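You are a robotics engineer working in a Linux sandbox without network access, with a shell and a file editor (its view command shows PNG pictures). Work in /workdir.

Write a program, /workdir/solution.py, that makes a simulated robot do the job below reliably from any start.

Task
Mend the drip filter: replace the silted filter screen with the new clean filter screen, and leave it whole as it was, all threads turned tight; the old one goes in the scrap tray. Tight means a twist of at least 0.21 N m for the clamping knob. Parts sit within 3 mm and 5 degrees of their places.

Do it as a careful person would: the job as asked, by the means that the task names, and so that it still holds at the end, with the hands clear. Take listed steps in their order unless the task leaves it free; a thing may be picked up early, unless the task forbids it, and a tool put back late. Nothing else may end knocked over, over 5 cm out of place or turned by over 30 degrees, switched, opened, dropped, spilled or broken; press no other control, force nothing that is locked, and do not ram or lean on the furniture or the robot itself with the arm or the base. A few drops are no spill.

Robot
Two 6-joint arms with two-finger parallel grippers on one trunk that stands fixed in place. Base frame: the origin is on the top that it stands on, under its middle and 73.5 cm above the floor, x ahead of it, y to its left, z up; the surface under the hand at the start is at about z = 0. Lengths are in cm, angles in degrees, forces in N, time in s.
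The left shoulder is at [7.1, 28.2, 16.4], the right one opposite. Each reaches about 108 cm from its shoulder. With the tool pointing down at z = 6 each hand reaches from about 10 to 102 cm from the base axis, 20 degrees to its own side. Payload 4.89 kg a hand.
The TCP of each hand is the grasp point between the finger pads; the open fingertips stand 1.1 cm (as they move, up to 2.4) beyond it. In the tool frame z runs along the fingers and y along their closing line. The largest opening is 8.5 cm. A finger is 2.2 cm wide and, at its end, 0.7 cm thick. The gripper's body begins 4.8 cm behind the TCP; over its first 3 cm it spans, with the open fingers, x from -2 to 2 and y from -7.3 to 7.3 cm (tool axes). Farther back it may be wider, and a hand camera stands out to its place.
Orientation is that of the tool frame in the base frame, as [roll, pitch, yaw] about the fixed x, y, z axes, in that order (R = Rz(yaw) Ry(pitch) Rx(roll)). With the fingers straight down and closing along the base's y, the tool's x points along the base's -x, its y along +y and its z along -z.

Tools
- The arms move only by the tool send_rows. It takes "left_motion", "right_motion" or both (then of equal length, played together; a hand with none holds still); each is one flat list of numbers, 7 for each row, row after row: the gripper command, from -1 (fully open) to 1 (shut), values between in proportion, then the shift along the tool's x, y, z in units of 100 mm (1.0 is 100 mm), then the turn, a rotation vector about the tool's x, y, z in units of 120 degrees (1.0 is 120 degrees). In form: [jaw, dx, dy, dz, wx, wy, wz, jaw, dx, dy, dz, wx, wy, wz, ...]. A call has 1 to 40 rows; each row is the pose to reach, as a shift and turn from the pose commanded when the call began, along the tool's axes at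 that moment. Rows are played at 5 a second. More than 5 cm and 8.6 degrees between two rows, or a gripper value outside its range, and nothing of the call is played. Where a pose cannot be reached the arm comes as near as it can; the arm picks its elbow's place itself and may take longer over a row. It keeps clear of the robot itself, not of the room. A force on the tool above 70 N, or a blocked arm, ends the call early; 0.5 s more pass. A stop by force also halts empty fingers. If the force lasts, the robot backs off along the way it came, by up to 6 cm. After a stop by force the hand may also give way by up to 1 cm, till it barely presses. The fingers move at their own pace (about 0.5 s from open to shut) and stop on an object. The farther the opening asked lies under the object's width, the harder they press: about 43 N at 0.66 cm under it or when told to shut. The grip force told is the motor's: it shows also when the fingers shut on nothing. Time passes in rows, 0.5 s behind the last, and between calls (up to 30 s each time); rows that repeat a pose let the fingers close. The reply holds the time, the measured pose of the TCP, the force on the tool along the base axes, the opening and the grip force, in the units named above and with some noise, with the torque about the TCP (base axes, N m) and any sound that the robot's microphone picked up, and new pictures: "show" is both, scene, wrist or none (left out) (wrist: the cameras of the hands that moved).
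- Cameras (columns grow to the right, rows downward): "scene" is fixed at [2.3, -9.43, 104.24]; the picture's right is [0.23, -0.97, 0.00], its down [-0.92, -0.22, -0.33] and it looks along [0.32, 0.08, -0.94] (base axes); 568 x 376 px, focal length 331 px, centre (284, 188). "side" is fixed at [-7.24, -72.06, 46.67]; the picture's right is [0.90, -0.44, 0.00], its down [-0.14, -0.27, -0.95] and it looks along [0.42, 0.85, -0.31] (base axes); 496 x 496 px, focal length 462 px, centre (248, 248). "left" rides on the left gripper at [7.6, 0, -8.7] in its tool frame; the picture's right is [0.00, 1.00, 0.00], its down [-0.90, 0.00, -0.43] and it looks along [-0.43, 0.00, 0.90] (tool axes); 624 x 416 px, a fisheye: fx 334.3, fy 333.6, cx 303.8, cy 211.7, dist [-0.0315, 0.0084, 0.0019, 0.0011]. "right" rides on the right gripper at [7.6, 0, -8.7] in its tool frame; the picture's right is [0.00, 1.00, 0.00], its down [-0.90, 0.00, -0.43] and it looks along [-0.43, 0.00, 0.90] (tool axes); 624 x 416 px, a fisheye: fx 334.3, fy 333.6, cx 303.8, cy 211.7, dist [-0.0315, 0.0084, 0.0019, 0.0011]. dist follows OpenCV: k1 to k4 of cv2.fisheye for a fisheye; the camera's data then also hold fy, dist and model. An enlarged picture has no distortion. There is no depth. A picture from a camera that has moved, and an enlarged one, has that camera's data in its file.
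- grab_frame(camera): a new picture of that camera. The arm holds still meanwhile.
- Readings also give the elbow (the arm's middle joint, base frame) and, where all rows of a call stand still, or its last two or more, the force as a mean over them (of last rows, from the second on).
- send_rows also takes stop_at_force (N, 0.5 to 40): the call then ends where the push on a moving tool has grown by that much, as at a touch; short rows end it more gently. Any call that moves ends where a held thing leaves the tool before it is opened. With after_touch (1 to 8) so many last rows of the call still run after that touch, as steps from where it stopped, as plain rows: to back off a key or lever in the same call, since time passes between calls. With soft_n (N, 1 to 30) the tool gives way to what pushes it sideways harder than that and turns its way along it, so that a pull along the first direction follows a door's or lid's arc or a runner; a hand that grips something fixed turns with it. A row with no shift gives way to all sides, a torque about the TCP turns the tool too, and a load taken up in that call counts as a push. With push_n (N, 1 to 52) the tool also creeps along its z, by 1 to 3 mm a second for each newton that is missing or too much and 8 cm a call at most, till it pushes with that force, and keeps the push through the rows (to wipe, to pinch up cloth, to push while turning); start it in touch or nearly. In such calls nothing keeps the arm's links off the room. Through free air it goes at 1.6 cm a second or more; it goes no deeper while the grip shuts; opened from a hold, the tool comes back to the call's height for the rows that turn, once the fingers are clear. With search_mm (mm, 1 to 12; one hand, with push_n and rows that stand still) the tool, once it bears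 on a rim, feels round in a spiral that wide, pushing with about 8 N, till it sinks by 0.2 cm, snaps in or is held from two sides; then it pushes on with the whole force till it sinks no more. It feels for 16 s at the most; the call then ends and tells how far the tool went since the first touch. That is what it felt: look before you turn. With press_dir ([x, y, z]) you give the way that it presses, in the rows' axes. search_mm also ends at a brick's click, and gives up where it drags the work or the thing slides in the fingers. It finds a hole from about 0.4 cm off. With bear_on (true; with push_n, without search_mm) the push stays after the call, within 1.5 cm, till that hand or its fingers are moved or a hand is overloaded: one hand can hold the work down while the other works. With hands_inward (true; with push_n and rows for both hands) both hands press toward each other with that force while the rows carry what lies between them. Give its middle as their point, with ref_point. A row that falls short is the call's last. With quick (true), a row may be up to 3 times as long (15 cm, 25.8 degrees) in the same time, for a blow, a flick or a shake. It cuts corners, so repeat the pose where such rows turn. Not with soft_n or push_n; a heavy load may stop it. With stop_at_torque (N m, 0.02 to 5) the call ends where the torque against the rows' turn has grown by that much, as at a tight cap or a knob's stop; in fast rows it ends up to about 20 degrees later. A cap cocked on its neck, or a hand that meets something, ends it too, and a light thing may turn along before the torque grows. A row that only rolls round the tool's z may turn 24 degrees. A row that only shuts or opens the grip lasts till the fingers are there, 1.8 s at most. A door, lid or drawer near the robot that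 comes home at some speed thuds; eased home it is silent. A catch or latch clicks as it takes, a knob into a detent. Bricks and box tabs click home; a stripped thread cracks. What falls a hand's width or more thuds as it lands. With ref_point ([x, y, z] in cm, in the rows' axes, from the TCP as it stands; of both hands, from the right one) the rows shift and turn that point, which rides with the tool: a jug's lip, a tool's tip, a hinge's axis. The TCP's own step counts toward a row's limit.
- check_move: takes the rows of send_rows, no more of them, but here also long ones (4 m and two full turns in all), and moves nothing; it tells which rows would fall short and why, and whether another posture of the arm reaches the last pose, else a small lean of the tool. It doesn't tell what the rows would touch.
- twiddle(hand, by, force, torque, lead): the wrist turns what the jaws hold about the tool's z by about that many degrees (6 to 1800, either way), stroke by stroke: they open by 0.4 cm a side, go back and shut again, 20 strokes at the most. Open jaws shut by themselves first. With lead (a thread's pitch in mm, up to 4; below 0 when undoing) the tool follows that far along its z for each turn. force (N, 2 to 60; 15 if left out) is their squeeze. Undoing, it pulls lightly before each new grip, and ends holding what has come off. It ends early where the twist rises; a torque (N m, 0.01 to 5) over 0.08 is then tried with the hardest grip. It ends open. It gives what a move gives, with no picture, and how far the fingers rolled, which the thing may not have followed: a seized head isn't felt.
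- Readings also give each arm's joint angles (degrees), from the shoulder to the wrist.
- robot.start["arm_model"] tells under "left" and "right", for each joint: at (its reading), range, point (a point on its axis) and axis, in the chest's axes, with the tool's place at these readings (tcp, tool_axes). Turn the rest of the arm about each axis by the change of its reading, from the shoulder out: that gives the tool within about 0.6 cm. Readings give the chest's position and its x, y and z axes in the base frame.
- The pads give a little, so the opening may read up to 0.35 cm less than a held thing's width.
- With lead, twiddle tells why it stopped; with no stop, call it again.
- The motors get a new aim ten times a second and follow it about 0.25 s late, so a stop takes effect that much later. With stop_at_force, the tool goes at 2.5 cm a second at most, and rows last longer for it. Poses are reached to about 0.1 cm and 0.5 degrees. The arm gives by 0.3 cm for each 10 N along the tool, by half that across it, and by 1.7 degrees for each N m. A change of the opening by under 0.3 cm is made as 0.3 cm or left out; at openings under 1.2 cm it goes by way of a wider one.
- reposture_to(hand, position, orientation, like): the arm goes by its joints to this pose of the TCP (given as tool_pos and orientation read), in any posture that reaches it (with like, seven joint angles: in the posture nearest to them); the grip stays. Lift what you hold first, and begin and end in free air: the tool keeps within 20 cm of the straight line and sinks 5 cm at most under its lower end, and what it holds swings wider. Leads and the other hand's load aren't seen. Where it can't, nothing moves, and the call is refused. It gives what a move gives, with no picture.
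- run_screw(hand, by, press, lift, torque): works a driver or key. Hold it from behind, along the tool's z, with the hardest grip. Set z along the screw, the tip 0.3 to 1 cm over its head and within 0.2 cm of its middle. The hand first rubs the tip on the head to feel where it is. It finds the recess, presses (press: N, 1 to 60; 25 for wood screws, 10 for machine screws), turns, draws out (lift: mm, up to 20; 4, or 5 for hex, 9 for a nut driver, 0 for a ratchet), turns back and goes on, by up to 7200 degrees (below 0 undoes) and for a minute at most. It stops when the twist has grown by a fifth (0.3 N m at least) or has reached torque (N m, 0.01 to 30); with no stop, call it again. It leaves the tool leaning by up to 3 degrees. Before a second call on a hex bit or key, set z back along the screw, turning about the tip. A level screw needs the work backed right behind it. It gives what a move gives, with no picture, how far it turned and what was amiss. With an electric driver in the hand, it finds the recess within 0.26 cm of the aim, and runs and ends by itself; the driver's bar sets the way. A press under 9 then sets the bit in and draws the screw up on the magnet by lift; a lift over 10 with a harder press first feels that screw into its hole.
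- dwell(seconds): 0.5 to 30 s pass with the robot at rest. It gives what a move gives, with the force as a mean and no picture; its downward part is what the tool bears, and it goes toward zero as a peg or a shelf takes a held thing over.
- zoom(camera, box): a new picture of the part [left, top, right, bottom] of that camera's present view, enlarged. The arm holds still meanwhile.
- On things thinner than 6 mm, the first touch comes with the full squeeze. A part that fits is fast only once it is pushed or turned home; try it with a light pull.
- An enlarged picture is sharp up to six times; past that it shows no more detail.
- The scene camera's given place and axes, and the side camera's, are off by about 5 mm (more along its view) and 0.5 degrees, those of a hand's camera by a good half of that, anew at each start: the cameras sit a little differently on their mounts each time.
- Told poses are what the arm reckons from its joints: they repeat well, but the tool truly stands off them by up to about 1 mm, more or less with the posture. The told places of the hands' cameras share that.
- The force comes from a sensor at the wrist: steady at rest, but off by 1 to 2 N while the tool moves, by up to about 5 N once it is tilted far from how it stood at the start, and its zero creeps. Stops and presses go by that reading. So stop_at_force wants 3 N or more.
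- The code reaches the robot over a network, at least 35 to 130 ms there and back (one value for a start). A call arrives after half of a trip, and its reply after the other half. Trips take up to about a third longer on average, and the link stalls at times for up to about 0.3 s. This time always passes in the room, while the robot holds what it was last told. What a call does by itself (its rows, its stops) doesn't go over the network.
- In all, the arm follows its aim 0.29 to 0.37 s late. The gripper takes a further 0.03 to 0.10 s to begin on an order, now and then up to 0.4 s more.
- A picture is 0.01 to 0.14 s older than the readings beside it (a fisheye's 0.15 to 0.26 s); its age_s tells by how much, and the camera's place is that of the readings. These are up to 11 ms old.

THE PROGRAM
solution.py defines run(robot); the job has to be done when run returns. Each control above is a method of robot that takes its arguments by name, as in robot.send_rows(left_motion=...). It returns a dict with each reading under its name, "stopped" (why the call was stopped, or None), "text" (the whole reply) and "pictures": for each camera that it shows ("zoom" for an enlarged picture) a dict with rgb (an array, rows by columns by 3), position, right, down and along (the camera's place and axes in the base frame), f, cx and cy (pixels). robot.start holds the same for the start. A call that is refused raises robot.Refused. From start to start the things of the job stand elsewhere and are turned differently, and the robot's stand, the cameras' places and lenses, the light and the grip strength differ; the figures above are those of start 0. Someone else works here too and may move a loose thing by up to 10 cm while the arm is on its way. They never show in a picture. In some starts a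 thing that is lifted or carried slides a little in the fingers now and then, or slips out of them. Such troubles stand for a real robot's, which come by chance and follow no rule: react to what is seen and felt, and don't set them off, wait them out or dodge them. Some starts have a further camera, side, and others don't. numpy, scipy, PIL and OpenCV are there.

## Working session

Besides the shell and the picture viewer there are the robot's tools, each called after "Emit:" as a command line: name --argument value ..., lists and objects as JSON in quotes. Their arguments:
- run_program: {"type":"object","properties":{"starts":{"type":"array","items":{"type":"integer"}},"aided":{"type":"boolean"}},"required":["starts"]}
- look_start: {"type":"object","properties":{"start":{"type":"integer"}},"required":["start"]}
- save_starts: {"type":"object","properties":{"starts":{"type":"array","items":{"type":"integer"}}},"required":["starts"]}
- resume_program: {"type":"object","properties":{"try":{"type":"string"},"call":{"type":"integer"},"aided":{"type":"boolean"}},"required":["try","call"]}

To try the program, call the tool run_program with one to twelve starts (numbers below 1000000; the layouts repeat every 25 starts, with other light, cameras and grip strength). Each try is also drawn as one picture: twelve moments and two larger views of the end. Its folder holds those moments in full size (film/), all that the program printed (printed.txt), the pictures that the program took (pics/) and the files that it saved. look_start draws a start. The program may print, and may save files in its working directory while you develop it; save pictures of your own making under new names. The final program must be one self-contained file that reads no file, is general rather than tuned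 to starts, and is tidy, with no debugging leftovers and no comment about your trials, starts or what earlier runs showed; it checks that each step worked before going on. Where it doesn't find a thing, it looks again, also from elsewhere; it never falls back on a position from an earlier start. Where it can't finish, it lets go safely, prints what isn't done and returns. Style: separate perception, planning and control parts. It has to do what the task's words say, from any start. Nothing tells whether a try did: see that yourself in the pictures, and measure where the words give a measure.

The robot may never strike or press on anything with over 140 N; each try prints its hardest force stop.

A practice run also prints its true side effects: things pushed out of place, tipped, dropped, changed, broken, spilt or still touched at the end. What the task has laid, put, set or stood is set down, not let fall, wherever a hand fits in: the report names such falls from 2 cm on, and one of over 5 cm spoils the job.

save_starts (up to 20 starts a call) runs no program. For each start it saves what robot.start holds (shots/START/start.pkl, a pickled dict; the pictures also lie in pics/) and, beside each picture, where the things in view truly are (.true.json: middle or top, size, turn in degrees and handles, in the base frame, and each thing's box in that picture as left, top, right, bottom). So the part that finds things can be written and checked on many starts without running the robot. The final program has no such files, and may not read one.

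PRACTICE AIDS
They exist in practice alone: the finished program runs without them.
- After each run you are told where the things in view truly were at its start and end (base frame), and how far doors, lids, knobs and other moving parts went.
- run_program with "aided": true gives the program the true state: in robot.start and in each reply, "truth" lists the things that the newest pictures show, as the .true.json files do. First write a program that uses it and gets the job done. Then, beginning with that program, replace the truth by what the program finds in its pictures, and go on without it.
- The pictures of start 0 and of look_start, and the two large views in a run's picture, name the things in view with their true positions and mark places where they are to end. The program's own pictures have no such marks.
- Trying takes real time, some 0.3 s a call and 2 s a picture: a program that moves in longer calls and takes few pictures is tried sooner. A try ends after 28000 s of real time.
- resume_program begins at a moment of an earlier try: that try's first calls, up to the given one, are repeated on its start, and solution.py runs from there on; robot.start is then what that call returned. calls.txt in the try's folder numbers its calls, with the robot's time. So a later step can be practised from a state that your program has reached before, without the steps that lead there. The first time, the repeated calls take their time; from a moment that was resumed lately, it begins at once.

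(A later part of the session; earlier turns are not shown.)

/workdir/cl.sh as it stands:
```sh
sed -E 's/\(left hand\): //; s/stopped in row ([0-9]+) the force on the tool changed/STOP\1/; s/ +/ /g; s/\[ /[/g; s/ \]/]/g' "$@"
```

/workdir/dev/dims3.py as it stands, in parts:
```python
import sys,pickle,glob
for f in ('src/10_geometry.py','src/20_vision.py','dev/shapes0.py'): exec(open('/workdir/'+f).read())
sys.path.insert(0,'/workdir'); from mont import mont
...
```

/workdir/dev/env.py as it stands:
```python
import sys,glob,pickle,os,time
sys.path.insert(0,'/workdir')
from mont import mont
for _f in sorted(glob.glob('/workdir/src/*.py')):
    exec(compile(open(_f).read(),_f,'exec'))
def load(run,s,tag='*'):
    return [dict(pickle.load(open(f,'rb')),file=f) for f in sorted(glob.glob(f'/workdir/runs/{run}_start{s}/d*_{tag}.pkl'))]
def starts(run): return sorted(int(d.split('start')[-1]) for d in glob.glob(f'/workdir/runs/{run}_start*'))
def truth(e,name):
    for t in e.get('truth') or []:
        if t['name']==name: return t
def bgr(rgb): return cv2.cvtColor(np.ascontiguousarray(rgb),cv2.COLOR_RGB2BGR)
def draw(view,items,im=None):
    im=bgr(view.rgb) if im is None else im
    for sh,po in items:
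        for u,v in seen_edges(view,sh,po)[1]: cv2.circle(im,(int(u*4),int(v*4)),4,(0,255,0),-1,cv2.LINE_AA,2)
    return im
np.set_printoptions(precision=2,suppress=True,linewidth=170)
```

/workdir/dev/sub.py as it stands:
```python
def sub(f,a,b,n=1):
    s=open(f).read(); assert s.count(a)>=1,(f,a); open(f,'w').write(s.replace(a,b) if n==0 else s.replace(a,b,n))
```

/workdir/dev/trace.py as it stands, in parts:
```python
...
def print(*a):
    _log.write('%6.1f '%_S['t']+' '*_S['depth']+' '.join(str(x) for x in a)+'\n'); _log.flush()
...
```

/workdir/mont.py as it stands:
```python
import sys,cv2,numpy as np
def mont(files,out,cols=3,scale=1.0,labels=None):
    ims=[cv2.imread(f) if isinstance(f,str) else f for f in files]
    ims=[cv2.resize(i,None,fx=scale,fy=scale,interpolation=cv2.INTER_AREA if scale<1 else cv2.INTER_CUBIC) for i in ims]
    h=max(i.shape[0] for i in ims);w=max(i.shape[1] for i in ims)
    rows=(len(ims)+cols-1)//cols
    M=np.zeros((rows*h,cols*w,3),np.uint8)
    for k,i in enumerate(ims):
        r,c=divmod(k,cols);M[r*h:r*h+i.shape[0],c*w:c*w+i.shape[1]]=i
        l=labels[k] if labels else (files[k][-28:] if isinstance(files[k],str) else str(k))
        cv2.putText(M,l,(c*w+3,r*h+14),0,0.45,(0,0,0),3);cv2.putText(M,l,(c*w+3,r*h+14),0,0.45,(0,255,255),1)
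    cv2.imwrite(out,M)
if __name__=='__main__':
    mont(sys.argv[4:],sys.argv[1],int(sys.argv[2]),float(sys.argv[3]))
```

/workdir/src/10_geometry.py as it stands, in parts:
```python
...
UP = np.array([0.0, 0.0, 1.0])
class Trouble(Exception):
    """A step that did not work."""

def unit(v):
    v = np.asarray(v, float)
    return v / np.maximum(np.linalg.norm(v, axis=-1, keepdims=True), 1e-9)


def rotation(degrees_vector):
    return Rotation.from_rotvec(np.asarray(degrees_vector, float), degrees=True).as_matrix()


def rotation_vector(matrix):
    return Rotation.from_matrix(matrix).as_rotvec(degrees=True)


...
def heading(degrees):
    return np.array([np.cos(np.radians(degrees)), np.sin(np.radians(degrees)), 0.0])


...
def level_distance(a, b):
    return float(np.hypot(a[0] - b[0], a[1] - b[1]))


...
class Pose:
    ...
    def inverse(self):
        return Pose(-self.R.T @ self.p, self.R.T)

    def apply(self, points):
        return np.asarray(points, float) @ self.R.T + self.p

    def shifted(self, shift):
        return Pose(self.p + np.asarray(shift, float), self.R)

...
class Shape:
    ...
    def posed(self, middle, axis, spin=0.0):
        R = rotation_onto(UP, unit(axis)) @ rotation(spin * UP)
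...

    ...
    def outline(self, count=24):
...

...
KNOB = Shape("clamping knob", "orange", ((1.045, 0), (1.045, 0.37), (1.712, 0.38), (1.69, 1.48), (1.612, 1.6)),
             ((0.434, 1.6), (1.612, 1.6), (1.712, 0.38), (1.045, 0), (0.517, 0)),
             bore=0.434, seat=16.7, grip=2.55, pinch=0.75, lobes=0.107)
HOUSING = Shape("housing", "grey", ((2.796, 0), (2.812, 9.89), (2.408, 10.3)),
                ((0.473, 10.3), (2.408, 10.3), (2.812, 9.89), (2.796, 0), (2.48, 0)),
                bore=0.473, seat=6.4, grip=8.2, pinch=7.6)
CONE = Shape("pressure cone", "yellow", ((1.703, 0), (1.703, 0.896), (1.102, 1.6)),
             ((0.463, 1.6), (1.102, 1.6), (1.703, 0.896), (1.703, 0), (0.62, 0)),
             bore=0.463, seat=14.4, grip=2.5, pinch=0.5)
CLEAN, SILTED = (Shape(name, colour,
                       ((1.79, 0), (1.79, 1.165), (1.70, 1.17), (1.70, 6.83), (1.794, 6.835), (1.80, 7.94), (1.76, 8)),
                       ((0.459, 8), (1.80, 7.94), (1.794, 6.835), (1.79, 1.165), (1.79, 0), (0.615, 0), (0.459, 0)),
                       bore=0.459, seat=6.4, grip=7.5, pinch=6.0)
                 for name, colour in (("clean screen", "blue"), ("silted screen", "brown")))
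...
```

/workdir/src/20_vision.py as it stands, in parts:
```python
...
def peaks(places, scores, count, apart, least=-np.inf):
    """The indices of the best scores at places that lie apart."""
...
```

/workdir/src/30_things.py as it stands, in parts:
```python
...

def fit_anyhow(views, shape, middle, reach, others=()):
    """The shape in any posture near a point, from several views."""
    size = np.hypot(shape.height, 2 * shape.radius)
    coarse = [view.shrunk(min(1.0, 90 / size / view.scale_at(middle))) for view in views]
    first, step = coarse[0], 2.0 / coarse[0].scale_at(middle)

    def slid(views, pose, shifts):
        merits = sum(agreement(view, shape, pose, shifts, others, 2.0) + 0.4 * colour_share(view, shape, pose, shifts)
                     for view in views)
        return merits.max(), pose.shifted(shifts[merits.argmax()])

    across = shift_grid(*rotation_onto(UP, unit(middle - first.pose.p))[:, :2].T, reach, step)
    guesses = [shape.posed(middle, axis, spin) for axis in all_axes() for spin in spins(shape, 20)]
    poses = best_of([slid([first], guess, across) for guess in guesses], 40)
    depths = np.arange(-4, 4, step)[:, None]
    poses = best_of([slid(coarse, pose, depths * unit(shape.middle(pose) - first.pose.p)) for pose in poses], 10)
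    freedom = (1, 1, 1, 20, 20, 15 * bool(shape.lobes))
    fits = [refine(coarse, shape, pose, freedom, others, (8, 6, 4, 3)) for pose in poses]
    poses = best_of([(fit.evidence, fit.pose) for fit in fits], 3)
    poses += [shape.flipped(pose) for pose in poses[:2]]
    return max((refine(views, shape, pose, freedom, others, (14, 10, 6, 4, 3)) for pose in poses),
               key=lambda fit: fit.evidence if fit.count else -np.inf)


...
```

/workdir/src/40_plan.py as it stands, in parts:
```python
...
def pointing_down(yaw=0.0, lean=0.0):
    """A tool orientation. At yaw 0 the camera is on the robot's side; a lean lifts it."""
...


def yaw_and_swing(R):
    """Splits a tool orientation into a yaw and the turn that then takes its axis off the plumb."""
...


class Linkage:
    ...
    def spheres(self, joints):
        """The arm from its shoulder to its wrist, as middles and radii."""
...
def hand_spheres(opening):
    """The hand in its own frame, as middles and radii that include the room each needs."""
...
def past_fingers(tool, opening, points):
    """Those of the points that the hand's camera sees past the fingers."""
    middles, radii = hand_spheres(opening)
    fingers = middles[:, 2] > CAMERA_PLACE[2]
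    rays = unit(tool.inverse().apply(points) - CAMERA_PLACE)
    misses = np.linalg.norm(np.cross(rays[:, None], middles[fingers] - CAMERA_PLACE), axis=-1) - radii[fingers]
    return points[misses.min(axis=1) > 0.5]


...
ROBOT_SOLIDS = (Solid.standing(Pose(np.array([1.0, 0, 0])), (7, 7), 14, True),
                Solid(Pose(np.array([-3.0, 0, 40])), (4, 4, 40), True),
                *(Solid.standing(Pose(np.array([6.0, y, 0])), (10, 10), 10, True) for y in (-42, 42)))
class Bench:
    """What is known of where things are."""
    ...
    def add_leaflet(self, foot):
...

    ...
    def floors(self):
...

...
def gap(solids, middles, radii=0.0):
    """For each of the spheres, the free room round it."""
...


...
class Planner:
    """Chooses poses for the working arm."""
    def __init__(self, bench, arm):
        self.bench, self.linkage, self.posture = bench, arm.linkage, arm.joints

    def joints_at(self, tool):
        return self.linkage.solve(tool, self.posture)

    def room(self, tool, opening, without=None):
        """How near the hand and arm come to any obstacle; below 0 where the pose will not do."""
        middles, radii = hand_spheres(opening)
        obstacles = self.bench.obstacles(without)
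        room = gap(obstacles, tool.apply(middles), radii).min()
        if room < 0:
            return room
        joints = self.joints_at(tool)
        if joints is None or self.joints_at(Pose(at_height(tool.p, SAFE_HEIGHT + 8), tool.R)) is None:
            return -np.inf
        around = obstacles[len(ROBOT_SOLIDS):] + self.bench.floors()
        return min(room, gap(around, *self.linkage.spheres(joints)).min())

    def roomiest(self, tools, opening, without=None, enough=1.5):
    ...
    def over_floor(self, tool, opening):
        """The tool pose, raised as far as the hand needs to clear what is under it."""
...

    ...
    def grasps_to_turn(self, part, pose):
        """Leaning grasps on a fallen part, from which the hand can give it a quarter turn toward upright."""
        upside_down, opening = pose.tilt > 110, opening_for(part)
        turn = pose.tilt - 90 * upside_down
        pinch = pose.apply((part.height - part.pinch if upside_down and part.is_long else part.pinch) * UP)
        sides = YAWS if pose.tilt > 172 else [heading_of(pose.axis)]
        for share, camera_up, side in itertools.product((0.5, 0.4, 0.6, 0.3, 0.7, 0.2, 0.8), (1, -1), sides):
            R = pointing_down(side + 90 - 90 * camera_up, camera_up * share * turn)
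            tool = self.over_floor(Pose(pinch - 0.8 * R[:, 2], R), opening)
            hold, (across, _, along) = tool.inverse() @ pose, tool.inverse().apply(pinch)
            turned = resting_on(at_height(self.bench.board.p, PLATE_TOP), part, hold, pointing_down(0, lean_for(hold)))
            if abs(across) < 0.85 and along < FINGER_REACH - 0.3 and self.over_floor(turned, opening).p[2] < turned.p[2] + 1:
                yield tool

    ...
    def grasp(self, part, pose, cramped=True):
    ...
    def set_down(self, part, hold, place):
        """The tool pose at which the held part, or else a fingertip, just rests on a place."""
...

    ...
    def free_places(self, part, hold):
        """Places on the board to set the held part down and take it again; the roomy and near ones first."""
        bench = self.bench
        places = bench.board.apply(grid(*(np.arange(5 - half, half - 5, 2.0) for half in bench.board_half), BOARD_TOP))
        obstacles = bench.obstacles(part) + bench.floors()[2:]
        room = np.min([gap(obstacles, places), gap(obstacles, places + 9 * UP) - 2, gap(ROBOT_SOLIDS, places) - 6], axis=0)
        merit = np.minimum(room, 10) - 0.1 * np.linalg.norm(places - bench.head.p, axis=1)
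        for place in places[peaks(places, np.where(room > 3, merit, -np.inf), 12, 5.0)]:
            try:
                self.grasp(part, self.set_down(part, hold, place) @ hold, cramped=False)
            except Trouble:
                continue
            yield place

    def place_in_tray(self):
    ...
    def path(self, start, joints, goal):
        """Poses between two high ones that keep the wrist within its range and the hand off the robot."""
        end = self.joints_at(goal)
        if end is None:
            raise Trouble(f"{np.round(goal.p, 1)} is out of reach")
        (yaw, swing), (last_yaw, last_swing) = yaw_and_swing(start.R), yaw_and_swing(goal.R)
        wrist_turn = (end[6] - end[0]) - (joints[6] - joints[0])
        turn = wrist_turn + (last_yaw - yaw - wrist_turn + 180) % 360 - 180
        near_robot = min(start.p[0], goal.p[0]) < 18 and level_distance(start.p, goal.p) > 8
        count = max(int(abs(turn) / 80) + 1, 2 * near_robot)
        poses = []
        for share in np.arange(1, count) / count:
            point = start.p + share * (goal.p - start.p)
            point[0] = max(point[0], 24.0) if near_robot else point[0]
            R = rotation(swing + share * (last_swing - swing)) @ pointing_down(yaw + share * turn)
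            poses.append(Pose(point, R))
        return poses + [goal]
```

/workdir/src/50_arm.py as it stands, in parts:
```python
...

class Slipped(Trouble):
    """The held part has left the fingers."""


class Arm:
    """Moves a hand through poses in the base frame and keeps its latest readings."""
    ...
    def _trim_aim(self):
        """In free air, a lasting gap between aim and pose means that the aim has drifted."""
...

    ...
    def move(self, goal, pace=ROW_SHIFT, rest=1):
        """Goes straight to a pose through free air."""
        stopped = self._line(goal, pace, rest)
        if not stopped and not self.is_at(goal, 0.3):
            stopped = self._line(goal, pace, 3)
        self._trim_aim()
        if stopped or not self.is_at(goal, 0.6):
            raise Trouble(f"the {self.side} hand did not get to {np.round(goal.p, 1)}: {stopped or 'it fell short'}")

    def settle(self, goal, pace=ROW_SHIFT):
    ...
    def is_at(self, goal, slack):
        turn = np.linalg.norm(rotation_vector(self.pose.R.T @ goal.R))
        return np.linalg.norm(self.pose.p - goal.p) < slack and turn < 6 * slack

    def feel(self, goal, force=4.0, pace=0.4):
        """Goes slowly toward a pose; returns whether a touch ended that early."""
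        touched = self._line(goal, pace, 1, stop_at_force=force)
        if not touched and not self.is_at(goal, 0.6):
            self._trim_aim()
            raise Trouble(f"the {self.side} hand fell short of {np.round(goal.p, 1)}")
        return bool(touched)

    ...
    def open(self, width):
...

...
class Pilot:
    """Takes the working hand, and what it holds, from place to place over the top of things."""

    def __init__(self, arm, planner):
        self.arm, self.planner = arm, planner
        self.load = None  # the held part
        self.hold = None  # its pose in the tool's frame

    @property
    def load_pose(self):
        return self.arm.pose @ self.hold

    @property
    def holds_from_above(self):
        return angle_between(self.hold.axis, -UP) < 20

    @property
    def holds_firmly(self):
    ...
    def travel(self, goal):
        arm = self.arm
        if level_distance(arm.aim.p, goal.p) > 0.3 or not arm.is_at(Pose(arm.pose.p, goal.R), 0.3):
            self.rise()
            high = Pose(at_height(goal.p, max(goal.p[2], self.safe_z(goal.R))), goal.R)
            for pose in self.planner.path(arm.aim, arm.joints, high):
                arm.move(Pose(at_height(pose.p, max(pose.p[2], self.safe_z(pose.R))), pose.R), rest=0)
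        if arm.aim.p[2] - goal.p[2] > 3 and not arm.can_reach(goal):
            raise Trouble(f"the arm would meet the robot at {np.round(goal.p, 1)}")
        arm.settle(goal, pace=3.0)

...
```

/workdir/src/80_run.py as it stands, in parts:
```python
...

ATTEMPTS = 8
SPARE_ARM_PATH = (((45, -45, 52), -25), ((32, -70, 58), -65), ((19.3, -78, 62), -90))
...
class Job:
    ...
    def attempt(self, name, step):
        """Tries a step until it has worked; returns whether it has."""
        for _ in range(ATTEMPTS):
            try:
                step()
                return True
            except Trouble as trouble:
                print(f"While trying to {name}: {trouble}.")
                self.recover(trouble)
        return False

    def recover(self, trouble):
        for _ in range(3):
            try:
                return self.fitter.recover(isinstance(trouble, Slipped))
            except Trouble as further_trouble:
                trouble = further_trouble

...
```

Emit:
run_program --starts '[14,15,16,17,18,19,20,21]' --aided true

```text
start 14: the program ran to its end; ended at 1479 s after 982 calls; force stops 0; side effects: none; picture: runs/018_start14/film.png
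truly, at the start (base frame, cm): filter head middle [32.7, 17.8, 9.4], turned -128.0 degrees; clean filter screen middle [29.6, -10.5, 4.9], turned -13.0 degrees; filter housing middle [32.7, 17.8, 11.6], turned -128.0 degrees; clamping knob middle [32.7, 17.8, 17.5], turned -128.0 degrees; filter scrap top [18.9, -5.7, 1.3], turned -9.0 degrees; drip filter leaflet middle [61.5, 3.0, 13.3], turned -91.0 degrees; filter parts board middle [31.6, 14.4, 0.5], turned -90.0 degrees; scrap tray middle [18.9, -5.7, 2.2], turned -9.0 degrees
truly, at the end (base frame, cm): filter head middle [32.7, 17.8, 9.4], turned -128.0 degrees; clean filter screen middle [17.6, 41.0, 2.6], turned -26.0 degrees; pressure cone middle [32.1, 50.9, 1.7], turned -129.0 degrees; filter housing middle [39.9, 38.7, 6.1], turned -128.0 degrees; clamping knob middle [39.5, 0.7, 1.7], turned -120.0 degrees; silted filter screen middle [18.9, -5.8, 5.3], turned -129.0 degrees; filter scrap top [18.9, -5.7, 1.3], turned -9.0 degrees; filter parts board middle [31.6, 14.4, 0.5], turned -90.0 degrees; drip filter leaflet middle [61.5, 3.0, 13.3], turned -91.0 degrees

start 15: the program ran to its end; ended at 816 s after 593 calls; force stops 0; side effects: filter bowl is still touched; picture: runs/018_start15/film.png
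truly, at the start (base frame, cm): filter head middle [30.9, 22.2, 9.4], turned -97.0 degrees; clean filter screen middle [25.2, -8.7, 4.9], turned -47.0 degrees; filter housing middle [30.9, 22.2, 11.6], turned -97.0 degrees; clamping knob middle [30.9, 22.2, 17.5], turned -97.0 degrees; filter scrap top [37.5, -6.2, 1.3], turned 97.0 degrees; drip filter leaflet middle [63.7, -4.9, 13.3], turned -89.0 degrees; scrap tray middle [37.5, -6.2, 2.2], turned 97.0 degrees; basil seed tin lid middle [66.0, 59.2, 1.8], turned 95.0 degrees
truly, at the end (base frame, cm): filter head middle [30.9, 22.2, 9.4], turned -97.0 degrees; clean filter screen middle [31.0, 22.2, 10.4], turned -90.0 degrees; pressure cone middle [31.0, 22.2, 15.2], turned -96.0 degrees; filter housing middle [30.6, 49.7, 26.9], turned -119.0 degrees; clamping knob middle [40.8, 42.0, 1.7], turned 135.0 degrees; silted filter screen middle [37.3, -6.3, 5.3], turned -88.0 degrees; filter scrap top [37.5, -6.2, 1.3], turned 97.0 degrees

start 16: the program ran to its end; ended at 698 s after 466 calls; force stops 0; side effects: filter screen is still touched; picture: runs/018_start16/film.png
truly, at the start (base frame, cm): filter head middle [38.1, 7.8, 9.4], turned -103.0 degrees; clean filter screen middle [22.3, -0.9, 4.9], turned 12.0 degrees; filter housing middle [38.1, 7.8, 11.6], turned -103.0 degrees; clamping knob middle [38.1, 7.8, 17.5], turned -103.0 degrees; filter scrap top [33.1, -19.6, 1.3], turned 34.0 degrees; drip filter leaflet middle [64.3, -6.8, 13.3], turned -90.0 degrees; scrap tray middle [33.1, -19.6, 2.2], turned 34.0 degrees; basil seed tin lid middle [66.0, 59.2, 1.8], turned 95.0 degrees; basil seed tin middle [66.0, 59.2, 1.0], turned 95.0 degrees
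truly, at the end (base frame, cm): filter head middle [38.1, 7.9, 9.4], turned -103.0 degrees; clean filter screen middle [23.8, -7.8, 23.7], turned -74.0 degrees; pressure cone middle [48.8, 39.7, 1.7], turned -102.0 degrees; filter housing middle [36.7, 30.0, 6.1], turned -67.0 degrees; clamping knob middle [24.4, 18.1, 1.7], turned 143.0 degrees; silted filter screen middle [33.0, -19.7, 5.3], turned -103.0 degrees; filter scrap top [33.1, -19.6, 1.3], turned 34.0 degrees; scrap tray middle [33.1, -19.6, 2.2], turned 34.0 degrees; filter parts board middle [36.2, 8.1, 0.5], turned -91.0 degrees

start 17: the program ran to its end; ended at 1019 s after 664 calls; force stops 0; side effects: none; picture: runs/018_start17/film.png
truly, at the start (base frame, cm): filter head middle [24.8, 21.8, 9.4], turned -108.0 degrees; clean filter screen middle [15.2, -2.2, 4.9], turned 124.0 degrees; filter housing middle [24.8, 21.8, 11.6], turned -108.0 degrees; clamping knob middle [24.8, 21.8, 17.5], turned -108.0 degrees; filter scrap top [36.8, -18.5, 1.3], turned -91.0 degrees; filter parts board middle [30.3, 12.6, 0.5], turned -91.0 degrees; drip filter leaflet middle [59.3, -11.8, 13.3], turned -90.0 degrees; scrap tray middle [36.8, -18.5, 2.2], turned -91.0 degrees; basil seed tin lid middle [61.0, 54.2, 1.8], turned 95.0 degrees; basil seed tin middle [61.0, 54.2, 1.0], turned 95.0 degrees
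truly, at the end (base frame, cm): filter head middle [24.8, 21.9, 9.4], turned -107.0 degrees; clean filter screen middle [24.8, 21.9, 10.4], turned -90.0 degrees; filter housing middle [24.8, 21.9, 11.5], turned 23.0 degrees; clamping knob middle [24.8, 21.9, 17.5], turned -128.0 degrees; silted filter screen middle [36.7, -18.6, 5.3], turned -107.0 degrees; filter scrap top [36.8, -18.5, 1.3], turned -91.0 degrees; filter parts board middle [30.3, 12.6, 0.5], turned -91.0 degrees

start 18: the program ran to its end; ended at 961 s after 623 calls; force stops 0; side effects: none; picture: runs/018_start18/film.png
truly, at the start (base frame, cm): filter head middle [36.8, 5.6, 9.4], turned -99.0 degrees; clean filter screen middle [24.1, -18.3, 4.9], turned 93.0 degrees; filter housing middle [36.8, 5.6, 11.6], turned -99.0 degrees; clamping knob middle [36.8, 5.6, 17.5], turned -99.0 degrees; filter scrap top [40.8, -24.5, 1.3], turned -92.0 degrees; scrap tray middle [40.8, -24.5, 2.2], turned -92.0 degrees; drip filter leaflet middle [64.3, -6.8, 13.3], turned -90.0 degrees
truly, at the end (base frame, cm): filter head middle [36.8, 5.6, 9.4], turned -99.0 degrees; clean filter screen middle [36.8, 5.6, 10.4], turned -135.0 degrees; filter housing middle [36.8, 5.6, 11.5], turned -68.0 degrees; clamping knob middle [36.8, 5.6, 17.5], turned 99.0 degrees; silted filter screen middle [40.4, -24.1, 5.3], turned -90.0 degrees; filter scrap top [40.8, -24.5, 1.3], turned -92.0 degrees; filter parts board middle [34.9, 6.8, 0.5], turned -92.0 degrees

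start 19: the program ran to its end; ended at 456 s after 306 calls; force stops 0; side effects: filter cone is still touched; picture: runs/018_start19/film.png
truly, at the start (base frame, cm): filter head middle [35.5, 12.0, 9.4], turned -149.0 degrees; clean filter screen middle [19.0, -12.8, 4.9], turned 65.0 degrees; filter housing middle [35.5, 12.0, 11.6], turned -149.0 degrees; clamping knob middle [35.5, 12.0, 17.5], turned -149.0 degrees; filter scrap top [39.1, -18.2, 1.3], turned -91.0 degrees; drip filter leaflet middle [63.9, -7.2, 13.3], turned -89.0 degrees; scrap tray middle [39.1, -18.2, 2.2], turned -91.0 degrees
truly, at the end (base frame, cm): filter head middle [35.5, 12.0, 9.4], turned -149.0 degrees; clean filter screen middle [18.7, -13.0, 4.9], turned 65.0 degrees; pressure cone middle [30.4, -7.7, 20.8], turned -47.0 degrees; filter housing middle [43.2, -1.3, 6.1], turned -177.0 degrees; clamping knob middle [30.0, 27.0, 1.7], turned 90.0 degrees; silted filter screen middle [35.6, 12.0, 10.4], turned -148.0 degrees; filter scrap top [39.1, -18.2, 1.3], turned -91.0 degrees; scrap tray middle [39.1, -18.2, 2.2], turned -91.0 degrees; filter parts board middle [32.9, 13.0, 0.5], turned -91.0 degrees; drip filter leaflet middle [63.9, -7.2, 13.3], turned -89.0 degrees

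start 20: the program ran to its end; ended at 495 s after 332 calls; force stops 0; side effects: none; picture: runs/018_start20/film.png
truly, at the start (base frame, cm): filter head middle [34.3, 19.5, 9.4], turned -101.0 degrees; clean filter screen middle [33.0, 0.5, 4.9], turned 178.0 degrees; filter housing middle [34.3, 19.5, 11.6], turned -101.0 degrees; clamping knob middle [34.3, 19.5, 17.5], turned -101.0 degrees; filter scrap top [41.5, -12.5, 1.3], turned -88.0 degrees; drip filter leaflet middle [63.8, -9.0, 13.3], turned -92.0 degrees; scrap tray middle [41.5, -12.5, 2.2], turned -88.0 degrees
truly, at the end (base frame, cm): filter head middle [34.3, 19.5, 9.4], turned -101.0 degrees; clean filter screen middle [33.0, 0.5, 4.9], turned 178.0 degrees; filter housing middle [34.4, 19.5, 11.6], turned -101.0 degrees; clamping knob middle [15.9, -37.8, 0.8], turned -3.0 degrees; filter scrap top [41.5, -12.5, 1.3], turned -88.0 degrees; filter parts board middle [33.1, 18.2, 0.5], turned -88.0 degrees

start 21: the program ran to its end; ended at 380 s after 266 calls; force stops 0; side effects: filter cone is still touched; picture: runs/018_start21/film.png
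truly, at the start (base frame, cm): filter head middle [34.6, 20.0, 9.4], turned -53.0 degrees; clean filter screen middle [19.1, 3.5, 4.9], turned 115.0 degrees; filter housing middle [34.6, 20.0, 11.6], turned -53.0 degrees; clamping knob middle [34.6, 20.0, 17.5], turned -53.0 degrees; filter scrap top [40.1, -19.5, 1.3], turned -92.0 degrees; basil seed tin lid middle [66.0, 59.2, 1.8], turned 95.0 degrees; filter parts board middle [34.1, 11.7, 0.5], turned -92.0 degrees; drip filter leaflet middle [64.3, -6.8, 13.3], turned -90.0 degrees; basil seed tin middle [66.0, 59.2, 1.0], turned 95.0 degrees; scrap tray middle [40.1, -19.5, 2.2], turned -92.0 degrees
truly, at the end (base frame, cm): filter head middle [34.6, 20.0, 9.4], turned -53.0 degrees; clean filter screen middle [19.1, 3.5, 4.9], turned 115.0 degrees; pressure cone middle [25.7, -6.5, 21.8], turned -121.0 degrees; filter housing middle [34.0, -2.0, 6.1], turned -44.0 degrees; clamping knob middle [45.3, 31.5, 1.7], turned 177.0 degrees; silted filter screen middle [34.6, 20.0, 10.4], turned -53.0 degrees; filter scrap top [40.1, -19.6, 1.3], turned -92.0 degrees; scrap tray middle [40.1, -19.6, 2.2], turned -92.0 degrees; filter parts board middle [34.1, 11.7, 0.5], turned -92.0 degrees; drip filter leaflet middle [64.3, -6.8, 13.3], turned -90.0 degrees
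```

```bash
cd /workdir; for s in 14 15 16 19 20 21 17 18; do echo == $s; grep -E "While|Error|mended|FORCED|fit_anyhow" runs/018_start$s/log.txt | ./cl.sh | sed -E 's/While trying to //; s/fit_anyhow/any/; s/ ev -?[0-9]+//; s/ err \[[^]]*\]//' | cut -c1-130 | awk '{k=$0; sub(/^ *[0-9.]+ /,"",k); if(k!=p) print; p=k}' | grep -v forced | tail -12; done
```

```text
== 14
1210.3 any #172 clean screen 0.28 col 0.50 [26.34 9.79 3.99] tilt 89.6 hd -129 true tilt 90
1249.2 any #177 clean screen 0.42 col 0.00 [36.58 25.27 4.07] tilt 86.3 hd -38 true tilt 90
1270.7 any #181 clean screen 0.43 col 0.00 [36.18 25.38 4.77] tilt 78.4 hd -38 true tilt 90
1294.4 any #184 clean screen 0.32 col 0.50 [14.6 34.63 3.23] tilt 81.3 hd -115 true tilt 90
1318.3 any #188 clean screen 0.32 col 0.44 [39.06 22.17 2.96] tilt 81.8 hd -38 true tilt 90
1318.3 fit the clean screen: the clean screen was not found.
1359.3 any #193 clean screen 0.18 col 0.69 [28.88 10.79 0.26] tilt 18.6 hd 132 true tilt 90
1405.5 any #198 clean screen 0.41 col 0.00 [36.52 25.46 4.28] tilt 82.3 hd -38 true tilt 90
1432.6 any #202 clean screen 0.43 col 0.00 [36.25 25.31 4.64] tilt 80.3 hd -38 true tilt 90
1451.8 any #206 clean screen 0.43 col 0.00 [36.5 25.36 4.14] tilt 83.6 hd -38 true tilt 90
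1473.8 any #210 clean screen 0.32 col 0.50 [39.09 22.19 2.94] tilt 81.6 hd -38 true tilt 90
1473.8 fit the clean screen: the clean screen was not found.
== 15
 687.5 any #110 housing 0.74 col 1.00 [43.55 26.78 3.71] tilt 90.4 hd 89 true tilt 90
 717.1 fit the housing: the arm would meet the robot at [30.2 50. 12.3].
 730.8 fit the housing: the arm would meet the robot at [30.1 50. 12.4].
 739.1 fit the housing: the arm would meet the robot at [30.3 49.9 12.4].
 746.0 fit the housing: the arm would meet the robot at [30.2 49.9 12.4].
 752.8 fit the housing: the arm would meet the robot at [30.2 49.9 12.5].
 759.6 fit the housing: the arm would meet the robot at [30.3 49.8 12.5].
 766.5 take the hand clear: the arm would meet the robot at [30.3 50. 12.5].
 780.4 take the hand clear: the arm would meet the robot at [30.5 49.8 12.6].
 787.3 take the hand clear: the arm would meet the robot at [30.6 49.8 12.6].
 802.4 take the hand clear: the arm would meet the robot at [30.7 49.6 12.8].
 816.1 take the hand clear: the arm would meet the robot at [30.9 49.5 12.9].
== 16
 204.6 FORCED DROP housing [31.49 30.71 23.95]
 229.9 any #24 housing 0.72 col 1.00 [31.3 26.43 3.68] tilt 90.3 hd 91 true tilt 90
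 285.6 any #33 housing 0.79 col 1.00 [36.63 29.98 6.05] tilt 0.2 hd 46 true tilt 0
 452.1 FORCED DROP clean screen [24.8 -6.83 23.98]
 476.8 any #64 clean screen 0.62 col 1.00 [30.67 -4.67 2.52] tilt 89.9 hd -47 true tilt 90
 532.2 any #73 clean screen 0.75 col 0.79 [24. -7.86 4.83] tilt 179.8 hd -122 true tilt 180
 563.0 fit the clean screen: the arm would meet the robot at [21.4 -8.5 6.6].
 611.3 fit the clean screen: the arm would meet the robot at [21.3 -8.5 6.6].
 630.7 take the hand clear: the arm would meet the robot at [21.3 -8.5 6.6].
== 19
 200.7 FORCED DROP housing [28.12 -6.79 23.97]
 229.5 any #24 housing 0.34 col 1.00 [56.89 -17.94 2.69] tilt 92.7 hd 91 true tilt 90
 243.0 any #27 housing 0.57 col 1.00 [24.48 -8.86 3.65] tilt 89.7 hd 31 true tilt 90
 290.5 any #36 housing 0.84 col 1.00 [43.36 -1.35 6.04] tilt 0.2 hd -126 true tilt 0
 298.2 take off the housing: the housing is no longer where it was.
 320.3 any #43 housing 0.89 col 1.00 [39.78 -5.14 6.05] tilt 0.2 hd -113 true tilt 0
 385.3 FORCED DROP pressure cone [25.79 -2.96 22.03]
 422.0 any #60 pressure cone 0.89 col 1.00 [30.48 -7.63 1.71] tilt 179.8 hd 62 true tilt 180
 443.1 take off the pressure cone: there is no free place on the board.
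 443.1 take the hand clear: there is no free place on the board.
== 20
 158.8 FORCED DROP clamping knob [26.23 -11.71 21.99]
 214.2 take off the clamping knob: the clamping knob was not found.
== 21
 197.6 FORCED DROP housing [26.12 11.43 23.94]
 218.1 any #24 housing 0.76 col 1.00 [24.3 12.23 3.65] tilt 89.8 hd -31 true tilt 90
 268.1 any #33 housing 0.81 col 1.00 [33.92 -2.02 6.05] tilt 0.1 hd 134 true tilt 0
 330.9 FORCED DROP pressure cone [26.04 -9.13 21.97]
 349.3 any #48 pressure cone 0.79 col 0.85 [25.75 -6.52 2.46] tilt 89.9 hd -31 true tilt 90
 371.9 take off the pressure cone: there is no free place on the board.
 371.9 take the hand clear: there is no free place on the board.
== 17
 241.3 any #27 housing 0.39 col 0.88 [25.72 15.69 1.02] tilt 97.9 hd -106 true tilt 90
 264.3 any #31 housing 0.76 col 1.00 [38.96 15.88 3.62] tilt 90.1 hd -57 true tilt 90
 314.0 any #40 housing 0.92 col 1.00 [38.38 8.18 6.02] tilt 0.1 hd 49 true tilt 0
 465.8 FORCED DROP clean screen [43.02 -2.92 23.96]
 490.7 any #71 clean screen 0.71 col 1.00 [33.16 -4.5 2.48] tilt 90.2 hd 95 true tilt 90
 539.5 any #80 clean screen 0.85 col 0.81 [24.15 -1.57 4.92] tilt 0.1 hd 18 true tilt 0
 608.9 FORCED DROP pressure cone [41.46 -2.51 21.97]
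 631.0 any #96 pressure cone 0.91 col 0.79 [34.01 0.14 2.48] tilt 90.0 hd 58 true tilt 90
 718.1 any #112 pressure cone 0.90 col 1.00 [42.92 34.08 1.66] tilt 0.1 hd 153 true tilt 0
 731.0 fit the pressure cone: the pressure cone is no longer where it was.
 753.3 any #119 pressure cone 0.92 col 0.99 [38.43 30.8 1.68] tilt 0.1 hd -81 true tilt 0
1019.2 The filter is mended.
== 18
 146.9 FORCED DROP clamping knob [26.2 -0.01 22.02]
 169.2 any #17 clamping knob 0.67 col 0.99 [25.98 1.39 2.48] tilt 89.8 hd -94 true tilt 90
 212.7 take off the clamping knob: something is in the way of the clamping knob.
 250.7 any #31 clamping knob 0.78 col 1.00 [23.63 19.28 1.72] tilt 0.6 hd -165 true tilt 0
 330.2 FORCED DROP housing [25.12 -9.13 23.95]
 356.4 any #46 housing 0.31 col 0.42 [38.77 5.53 4.52] tilt 102.8 hd -174 true tilt 90
 371.0 any #49 housing 0.75 col 1.00 [22.93 -13.91 3.61] tilt 89.6 hd 50 true tilt 90
 417.5 any #58 housing 0.80 col 1.00 [45.78 26.47 6.02] tilt 0.2 hd -33 true tilt 0
 555.5 any #86 clean screen 0.63 col 1.00 [21.85 -25.37 2.49] tilt 90.2 hd -105 true tilt 90
 578.9 fit the clean screen: the left hand did not get to [26.8 -10. 26.6]: it fell short.
 657.5 any #103 clean screen 0.80 col 0.69 [24.37 -12.8 4.92] tilt 0.2 hd -39 true tilt 0
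 960.9 The filter is mended.
```

```bash
cd /workdir; for s in 19 21; do grep -B9 -m1 "no free place" runs/018_start$s/log.txt | ./cl.sh | cut -c1-150; done; grep -B8 -m1 "would meet" runs/018_start16/log.txt | ./cl.sh | cut -c1-150; grep -A12 "FORCED DROP clean" runs/018_start14/log.txt | ./cl.sh | cut -c1-150; cat > dev/t18.py <<'EOF'
exec(open('/workdir/dev/env.py').read())
ims=[];labs=[]
for s in (19,21,16,15):
    e=load('018',s,'zoom')[-1]; T=Pose(*e['tool']); print(s,e['file'][-14:],T.p,yaw_and_swing(T.R))
    ims.append(cv2.resize(bgr(e['pic']['rgb']),(300,300))); labs.append(str(s))
mont(ims,'/workdir/v/a.png',4,1.0,labs)
EOF
python3 dev/t18.py
```

```text
 395.9 sightings #54 pressure cone true [30.4, -7.7, 1.7]
 399.3 sightings #55 pressure cone true [30.4, -7.7, 1.7]
 402.9 sightings #56 pressure cone true [30.4, -7.7, 1.7]
 409.9 sightings #57 pressure cone [30.4 -8. 1.7] true [30.4, -7.7, 1.7]
 422.0 fit_anyhow #60 pressure cone 0.89 ev 270 col 1.00 [30.48 -7.63 1.71] tilt 179.8 hd 62 err [0.08 0.07 0.01] true tilt 180
 431.8 fit_near #61 pressure cone 0.98 [30.44 -7.68 1.69] tilt 179.9 err [0.04 0.02 -0.01] true tilt 180
 435.8 fit_near #62 pressure cone 0.99 [30.43 -7.67 1.67] tilt 179.9 err [0.03 0.03 -0.03] true tilt 180
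 440.8 shut_on w 3.36 F [-0.2 -0.5 0.2]
 443.1 fit_held #63 pressure cone 0.93 moved [0.02 0.01 0.02] swing 0.5 tilt 179.4 err [-0.05 0.03 0.01] true tilt 180
 443.1 While trying to take off the pressure cone: there is no free place on the board.
 330.9 While trying to take off the pressure cone: forced.
 330.9 recover
 335.4 pick_up pressure cone
 340.4 sightings #45 pressure cone [25.1 -6.3 1.7] true [25.7, -6.5, 2.5]
 349.3 fit_anyhow #48 pressure cone 0.79 ev 199 col 0.85 [25.75 -6.52 2.46] tilt 89.9 hd -31 err [0.05 -0.02 -0.04] true tilt 90
 360.5 fit_near #49 pressure cone 0.88 [25.73 -6.51 2.49] tilt 89.7 err [0.03 -0.01 -0.01] true tilt 90
 367.6 fit_near #50 pressure cone 0.86 [25.73 -6.52 2.47] tilt 89.7 err [0.03 -0.02 -0.03] true tilt 90
 369.6 shut_on w 3.13 F [0.2 0.5 -0.2]
 371.9 fit_held #51 pressure cone 0.73 moved [0.01 0.02 -0.02] swing 0.2 tilt 89.8 err [0. -0.01 -0.02] true tilt 90
 371.9 While trying to take off the pressure cone: there is no free place on the board.
 539.6 fit_near #74 clean screen 0.82 [24.01 -7.84 4.88] tilt 179.9 err [0.01 0.06 -0.02] true tilt 180
 545.0 fit_near #75 clean screen 0.95 [24.06 -7.85 4.89] tilt 179.8 err [0.06 0.05 -0.01] true tilt 180
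 551.5 fit_near #76 clean screen 0.89 [24.12 -7.83 4.91] tilt 179.2 err [0.12 0.07 0.01] true tilt 180
 553.8 shut_on w 3.32 F [0.5 0.7 -1.]
 556.2 fit_held #77 clean screen 0.85 moved [0.01 -0.02 -0.01] swing 0.1 tilt 179.1 err [0.15 0.04 -0.06] true tilt 180
 560.3 is_bare_board [23.88 -7.84 0.9] True
 560.3 set_down
 560.3 fit_held #79 clean screen 0.82 moved [-0. -0.01 0.] swing 0.1 tilt 134.3 err [0.11 0. 0.05] true tilt 135
 563.0 While trying to fit the clean screen: the arm would meet the robot at [21.4 -8.5 6.6].
 468.7 FORCED DROP clean screen [30.35 30.23 23.99]
 468.7 While trying to fit the clean screen: forced.
 468.7 recover
 472.0 pick_up clean screen
 478.6 sightings #66 clean screen [17.8 40.8 2.7] true [17.6, 41.0, 2.6]
 507.7 sightings #68 clean screen [17.7 40.9 2.7] [25.7 10. 2.7] true [17.6, 41.0, 2.6]
 542.4 fit_anyhow #72 clean screen 0.41 ev -41 col 0.06 [25.98 11.45 2.14] tilt 83.7 hd -38 err [8.38 -29.55 -0.46] true tilt 90
 548.8 sightings #73 clean screen [17.7 40.7 2.7] [35.4 25.4 3.2] true [17.6, 41.0, 2.6]
 561.2 fit_anyhow #76 clean screen 0.43 ev -20 col 0.00 [36.24 25.31 4.7] tilt 80.3 hd -38 err [18.64 -15.69 2.1] true tilt 90
 567.7 sightings #77 clean screen [17.3 41. 2.7] [36.1 23.5 5.4] true [17.6, 41.0, 2.6]
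 578.6 fit_anyhow #80 clean screen 0.43 ev -23 col 0.00 [36.51 25.36 4.22] tilt 83.4 hd -38 err [18.91 -15.64 1.62] true tilt 90
 584.1 sightings #81 clean screen [17.5 41. 2.7] [38.2 21.5 3.2] true [17.6, 41.0, 2.6]
 598.5 fit_anyhow #84 clean screen 0.33 ev -112 col 0.50 [39.07 22.17 2.99] tilt 81.6 hd -38 err [21.47 -18.83 0.39] true tilt 90
19 /d078_zoom.pkl [30.86 -7.95 22.54] (-29.858680837168134, array([22.29, 38.98,  0.  ]))
21 /d066_zoom.pkl [25.21 -6.21 22.81] (-31.200087266506888, array([-0.14, -0.03,  0.  ]))
16 /d122_zoom.pkl [21.25 -8.48 24.34] (14.585513663287937, array([ 11.81, -44.77,   0.  ]))
15 /d158_zoom.pkl [30.91 49.54 30.62] (-30.06890350611545, array([-20.68, -37.49,   0.  ]))
```

View /workdir/v/a.png

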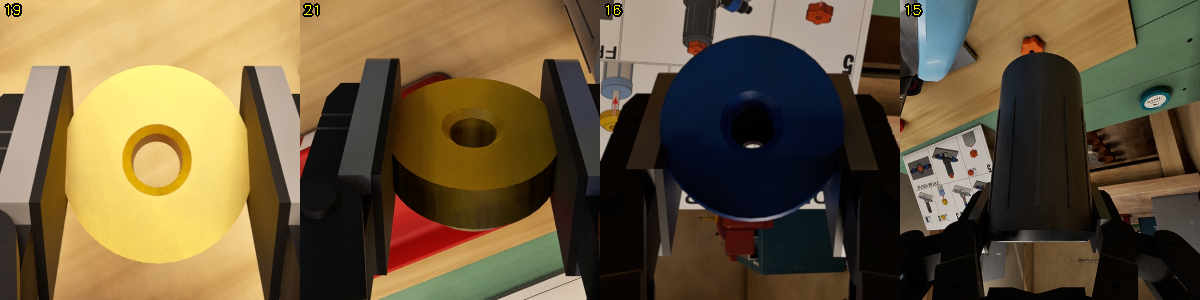

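```bash
cd /workdir; python3 - <<'EOF'
exec(open('dev/sub.py').read())
sub('src/10_geometry.py','''def unit(v):''','''class OutOfReach(Trouble):
    """The arm cannot take a pose."""


class Slipped(Trouble):
    """The held part has left the fingers."""


def unit(v):''')
sub('src/50_arm.py','''class Slipped(Trouble):
    """The held part has left the fingers."""


''','')
sub('src/10_geometry.py','''    @property
    def axis(self):''','''    def turn_to(self, other):
        return float(np.linalg.norm(rotation_vector(self.R.T @ other.R)))

    @property
    def axis(self):''')
sub('src/50_arm.py','''        turn = np.linalg.norm(rotation_vector(self.pose.R.T @ goal.R))
        return np.linalg.norm(self.pose.p - goal.p) < slack and turn < 6 * slack
''','''        return np.linalg.norm(self.pose.p - goal.p) < slack and self.pose.turn_to(goal) < 6 * slack
''')
sub('src/50_arm.py','''        if stopped or not self.is_at(goal, 0.6):
            raise Trouble(f"the {self.side} hand did not get to {np.round(goal.p, 1)}: {stopped or 'it fell short'}")
''','''        if stopped:
            raise Trouble(f"the {self.side} hand was stopped: {stopped}")
        self._expect(goal)

    def _expect(self, goal):
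        if not self.is_at(goal, 0.6):
            self._trim_aim()
            raise OutOfReach(f"the {self.side} hand fell short of {np.round(goal.p, 1)}", goal)
''')
sub('src/50_arm.py','''        if not touched and not self.is_at(goal, 0.6):
            self._trim_aim()
            raise Trouble(f"the {self.side} hand fell short of {np.round(goal.p, 1)}")
''','''        if not touched:
            self._expect(goal)
''')
sub('src/50_arm.py','''raise OutOfReach(f"the {self.side} hand fell short of {np.round(goal.p, 1)}", goal)''','raise OutOfReach(goal)')
sub('src/50_arm.py','''raise Trouble(f"the arm would meet the robot at {np.round(goal.p, 1)}")''','raise OutOfReach(goal)')
sub('src/40_plan.py','''raise Trouble(f"{np.round(goal.p, 1)} is out of reach")''','raise OutOfReach(goal)')
sub('src/10_geometry.py','''    """The arm cannot take a pose."""
''','''    """The arm cannot take a pose."""

    def __init__(self, pose):
        super().__init__(f"the hand cannot get to {np.round(pose.p, 1)} that way")
        self.pose = pose
''')
sub('src/40_plan.py','''arm.linkage, arm.joints

''','''arm.linkage, arm.joints
        self.refused = []  # poses that the arm turned out not to reach

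''')
sub('src/40_plan.py','''        middles, radii = hand_spheres(opening)
        obstacles = self.bench.obstacles(without)
''','''        if any(level_distance(tool.p, pose.p) < 6 and tool.turn_to(pose) < 40 for pose in self.refused):
            return -np.inf
        middles, radii = hand_spheres(opening)
        obstacles = self.bench.obstacles(without)
''')
sub('src/40_plan.py','''        around = obstacles[len(ROBOT_SOLIDS):] + self.bench.floors()
        return min(room, gap(around, *self.linkage.spheres(joints)).min())
''','''        middles, radii = self.linkage.spheres(joints)
        return min(room, gap(obstacles[len(ROBOT_SOLIDS):] + self.bench.floors(), middles, radii).min(),
                   gap(ROBOT_SOLIDS, middles[-6:], radii[-6:]).min())
''')
sub('src/40_plan.py','''        for share, camera_up, side in itertools.product((0.5, 0.4, 0.6, 0.3, 0.7, 0.2, 0.8), (1, -1), sides):
            R = pointing_down(side + 90 - 90 * camera_up, camera_up * share * turn)
            tool = self.over_floor(Pose(pinch - 0.8 * R[:, 2], R), opening)
''','''        for share, camera_up, side in itertools.product((0.5, 0.4, 0.6, 0.3, 0.7, 0.2, 0.8), (1, -1), sides):
            R = pointing_down(side + 90 - 90 * camera_up, camera_up * share * turn)
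            tool = self.over_floor(Pose(pinch - (0.8 if part.is_long else 1.4) * R[:, 2], R), opening)
''')
sub('src/40_plan.py','''        for place in places[peaks(places, np.where(room > 3, merit, -np.inf), 12, 5.0)]:
            try:
                self.grasp(part, self.set_down(part, hold, place) @ hold, cramped=False)
            except Trouble:
                continue
            yield place
''','''        for cramped, place in itertools.product((False, True), places[peaks(places, merit + 100 * (room > 3), 12, 5.0, 50)]):
            try:
                self.grasp(part, self.set_down(part, hold, place) @ hold, cramped)
            except Trouble:
                continue
            yield place
''')
sub('src/80_run.py','''    def recover(self, trouble):
''','''    def recover(self, trouble):
        if isinstance(trouble, OutOfReach):
            self.pilot.planner.refused.append(trouble.pose)
''')
sub('src/80_run.py','ATTEMPTS = 8','ATTEMPTS = 10')
EOF
cat > dev/t19.py <<'EOF'
exec(open('/workdir/dev/env.py').read())
st=pickle.load(open('/workdir/shots/19/start.pkl','rb'))
class R_: start=st
arm=Arm(R_,'left')
B=Bench(); B.board,B.board_half=Pose(np.array([32.9,13,0]),rotation(-91*UP)),np.array([43,17.]); B.head=Pose(np.array([35.5,12,0]),rotation(-149*UP)); B.tray=Pose(np.array([39.1,-18.2,0]),rotation(-91*UP)); B.add_leaflet(np.array([54,-7,0.]))
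P=Planner(B,arm); B.stack=[SILTED]
for part in (KNOB,CONE,CLEAN,HOUSING):
  for place,axis in (((25,-5),heading(-31)),((40,35),heading(100)),((25,-5),-UP),((44,28),-UP)):
    mid=np.array([*place,0.9+(part.height/2 if axis[2] else part.radius)]); pose=part.posed(mid,axis); out=[]
    t0=time.time()
    try:
        for k in range(4):
            if pose.tilt<5: break
            g=P.grasp(part,pose); hold=g.inverse()@pose
            pl=next(P.free_places(part,hold)); t=P.set_down(part,hold,pl); pose=t@hold
            drop=pose.apply(part.outline())[:,2].min()-0.9
            out.append('lean %.0f pinch %s -> %.0f tilt %.0f drop %.2f at %s'%(180-g.tilt,hold.apply(part.pinch*UP)[::2],180-t.tilt,pose.tilt,drop,pl[:2].round()))
            pose=pose.shifted(-drop*UP)
    except Exception as e: out.append(repr(e))
    print(part.name[:6],' | '.join(out),'%.0fs'%(time.time()-t0))
EOF
python3 dev/t19.py
```

```text
clampi lean 45 pinch [-0.   1.4] -> 45 tilt 0 drop 0.74 at [27. 25.] 0s
clampi lean 45 pinch [0.  1.4] -> 45 tilt 0 drop 0.74 at [27. 25.] 0s
clampi lean 45 pinch [-0.45  1.85] -> 45 tilt 90 drop -0.00 at [27. 25.] | lean 45 pinch [-0.   1.4] -> 45 tilt 0 drop 0.74 at [27. 25.] 0s
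clampi lean 45 pinch [-0.45  1.85] -> 45 tilt 90 drop -0.00 at [27. 25.] | lean 45 pinch [-0.   1.4] -> 45 tilt 0 drop 0.74 at [27. 25.] 0s
pressu lean 45 pinch [-0.   1.4] -> 45 tilt 0 drop 0.99 at [27. 25.] 0s
pressu lean 45 pinch [-0.   1.4] -> 45 tilt 0 drop 0.99 at [27. 25.] 0s
pressu lean 45 pinch [-0.28  1.68] -> 45 tilt 90 drop 0.00 at [27. 25.] | lean 45 pinch [-0.   1.4] -> 45 tilt 0 drop 0.99 at [27. 25.] 0s
pressu lean 45 pinch [-0.28  1.68] -> 45 tilt 90 drop 0.00 at [27. 25.] | lean 45 pinch [-0.   1.4] -> 45 tilt 0 drop 0.99 at [27. 25.] 0s
clean  lean 45 pinch [-0.08  0.88] -> 45 tilt 0 drop 0.00 at [27. 25.] 0s
clean  lean 45 pinch [-0.08  0.88] -> 45 tilt 0 drop 0.00 at [27. 25.] 0s
clean  lean 45 pinch [-2.83  3.63] -> 45 tilt 90 drop 0.11 at [27. 25.] | lean 45 pinch [-0.08  0.88] -> 45 tilt 0 drop 0.00 at [27. 25.] 0s
clean  lean 45 pinch [-2.83  3.63] -> 45 tilt 90 drop 0.11 at [27. 25.] | lean 45 pinch [-0.08  0.88] -> 45 tilt 0 drop 0.00 at [27. 25.] 0s
housin lean 45 pinch [0.  0.8] -> 45 tilt 0 drop 0.00 at [27. 25.] 0s
housin lean 45 pinch [-0.   0.8] -> 45 tilt 0 drop 0.00 at [27. 25.] 0s
housin lean 45 pinch [-3.46  4.26] -> 45 tilt 90 drop 0.00 at [27. 25.] | lean 45 pinch [0.  0.8] -> 45 tilt 0 drop 0.00 at [27. 25.] 0s
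housin lean 45 pinch [-3.46  4.26] -> 45 tilt 90 drop 0.00 at [27. 25.] | lean 45 pinch [0.  0.8] -> 45 tilt 0 drop 0.00 at [27. 25.] 0s
```

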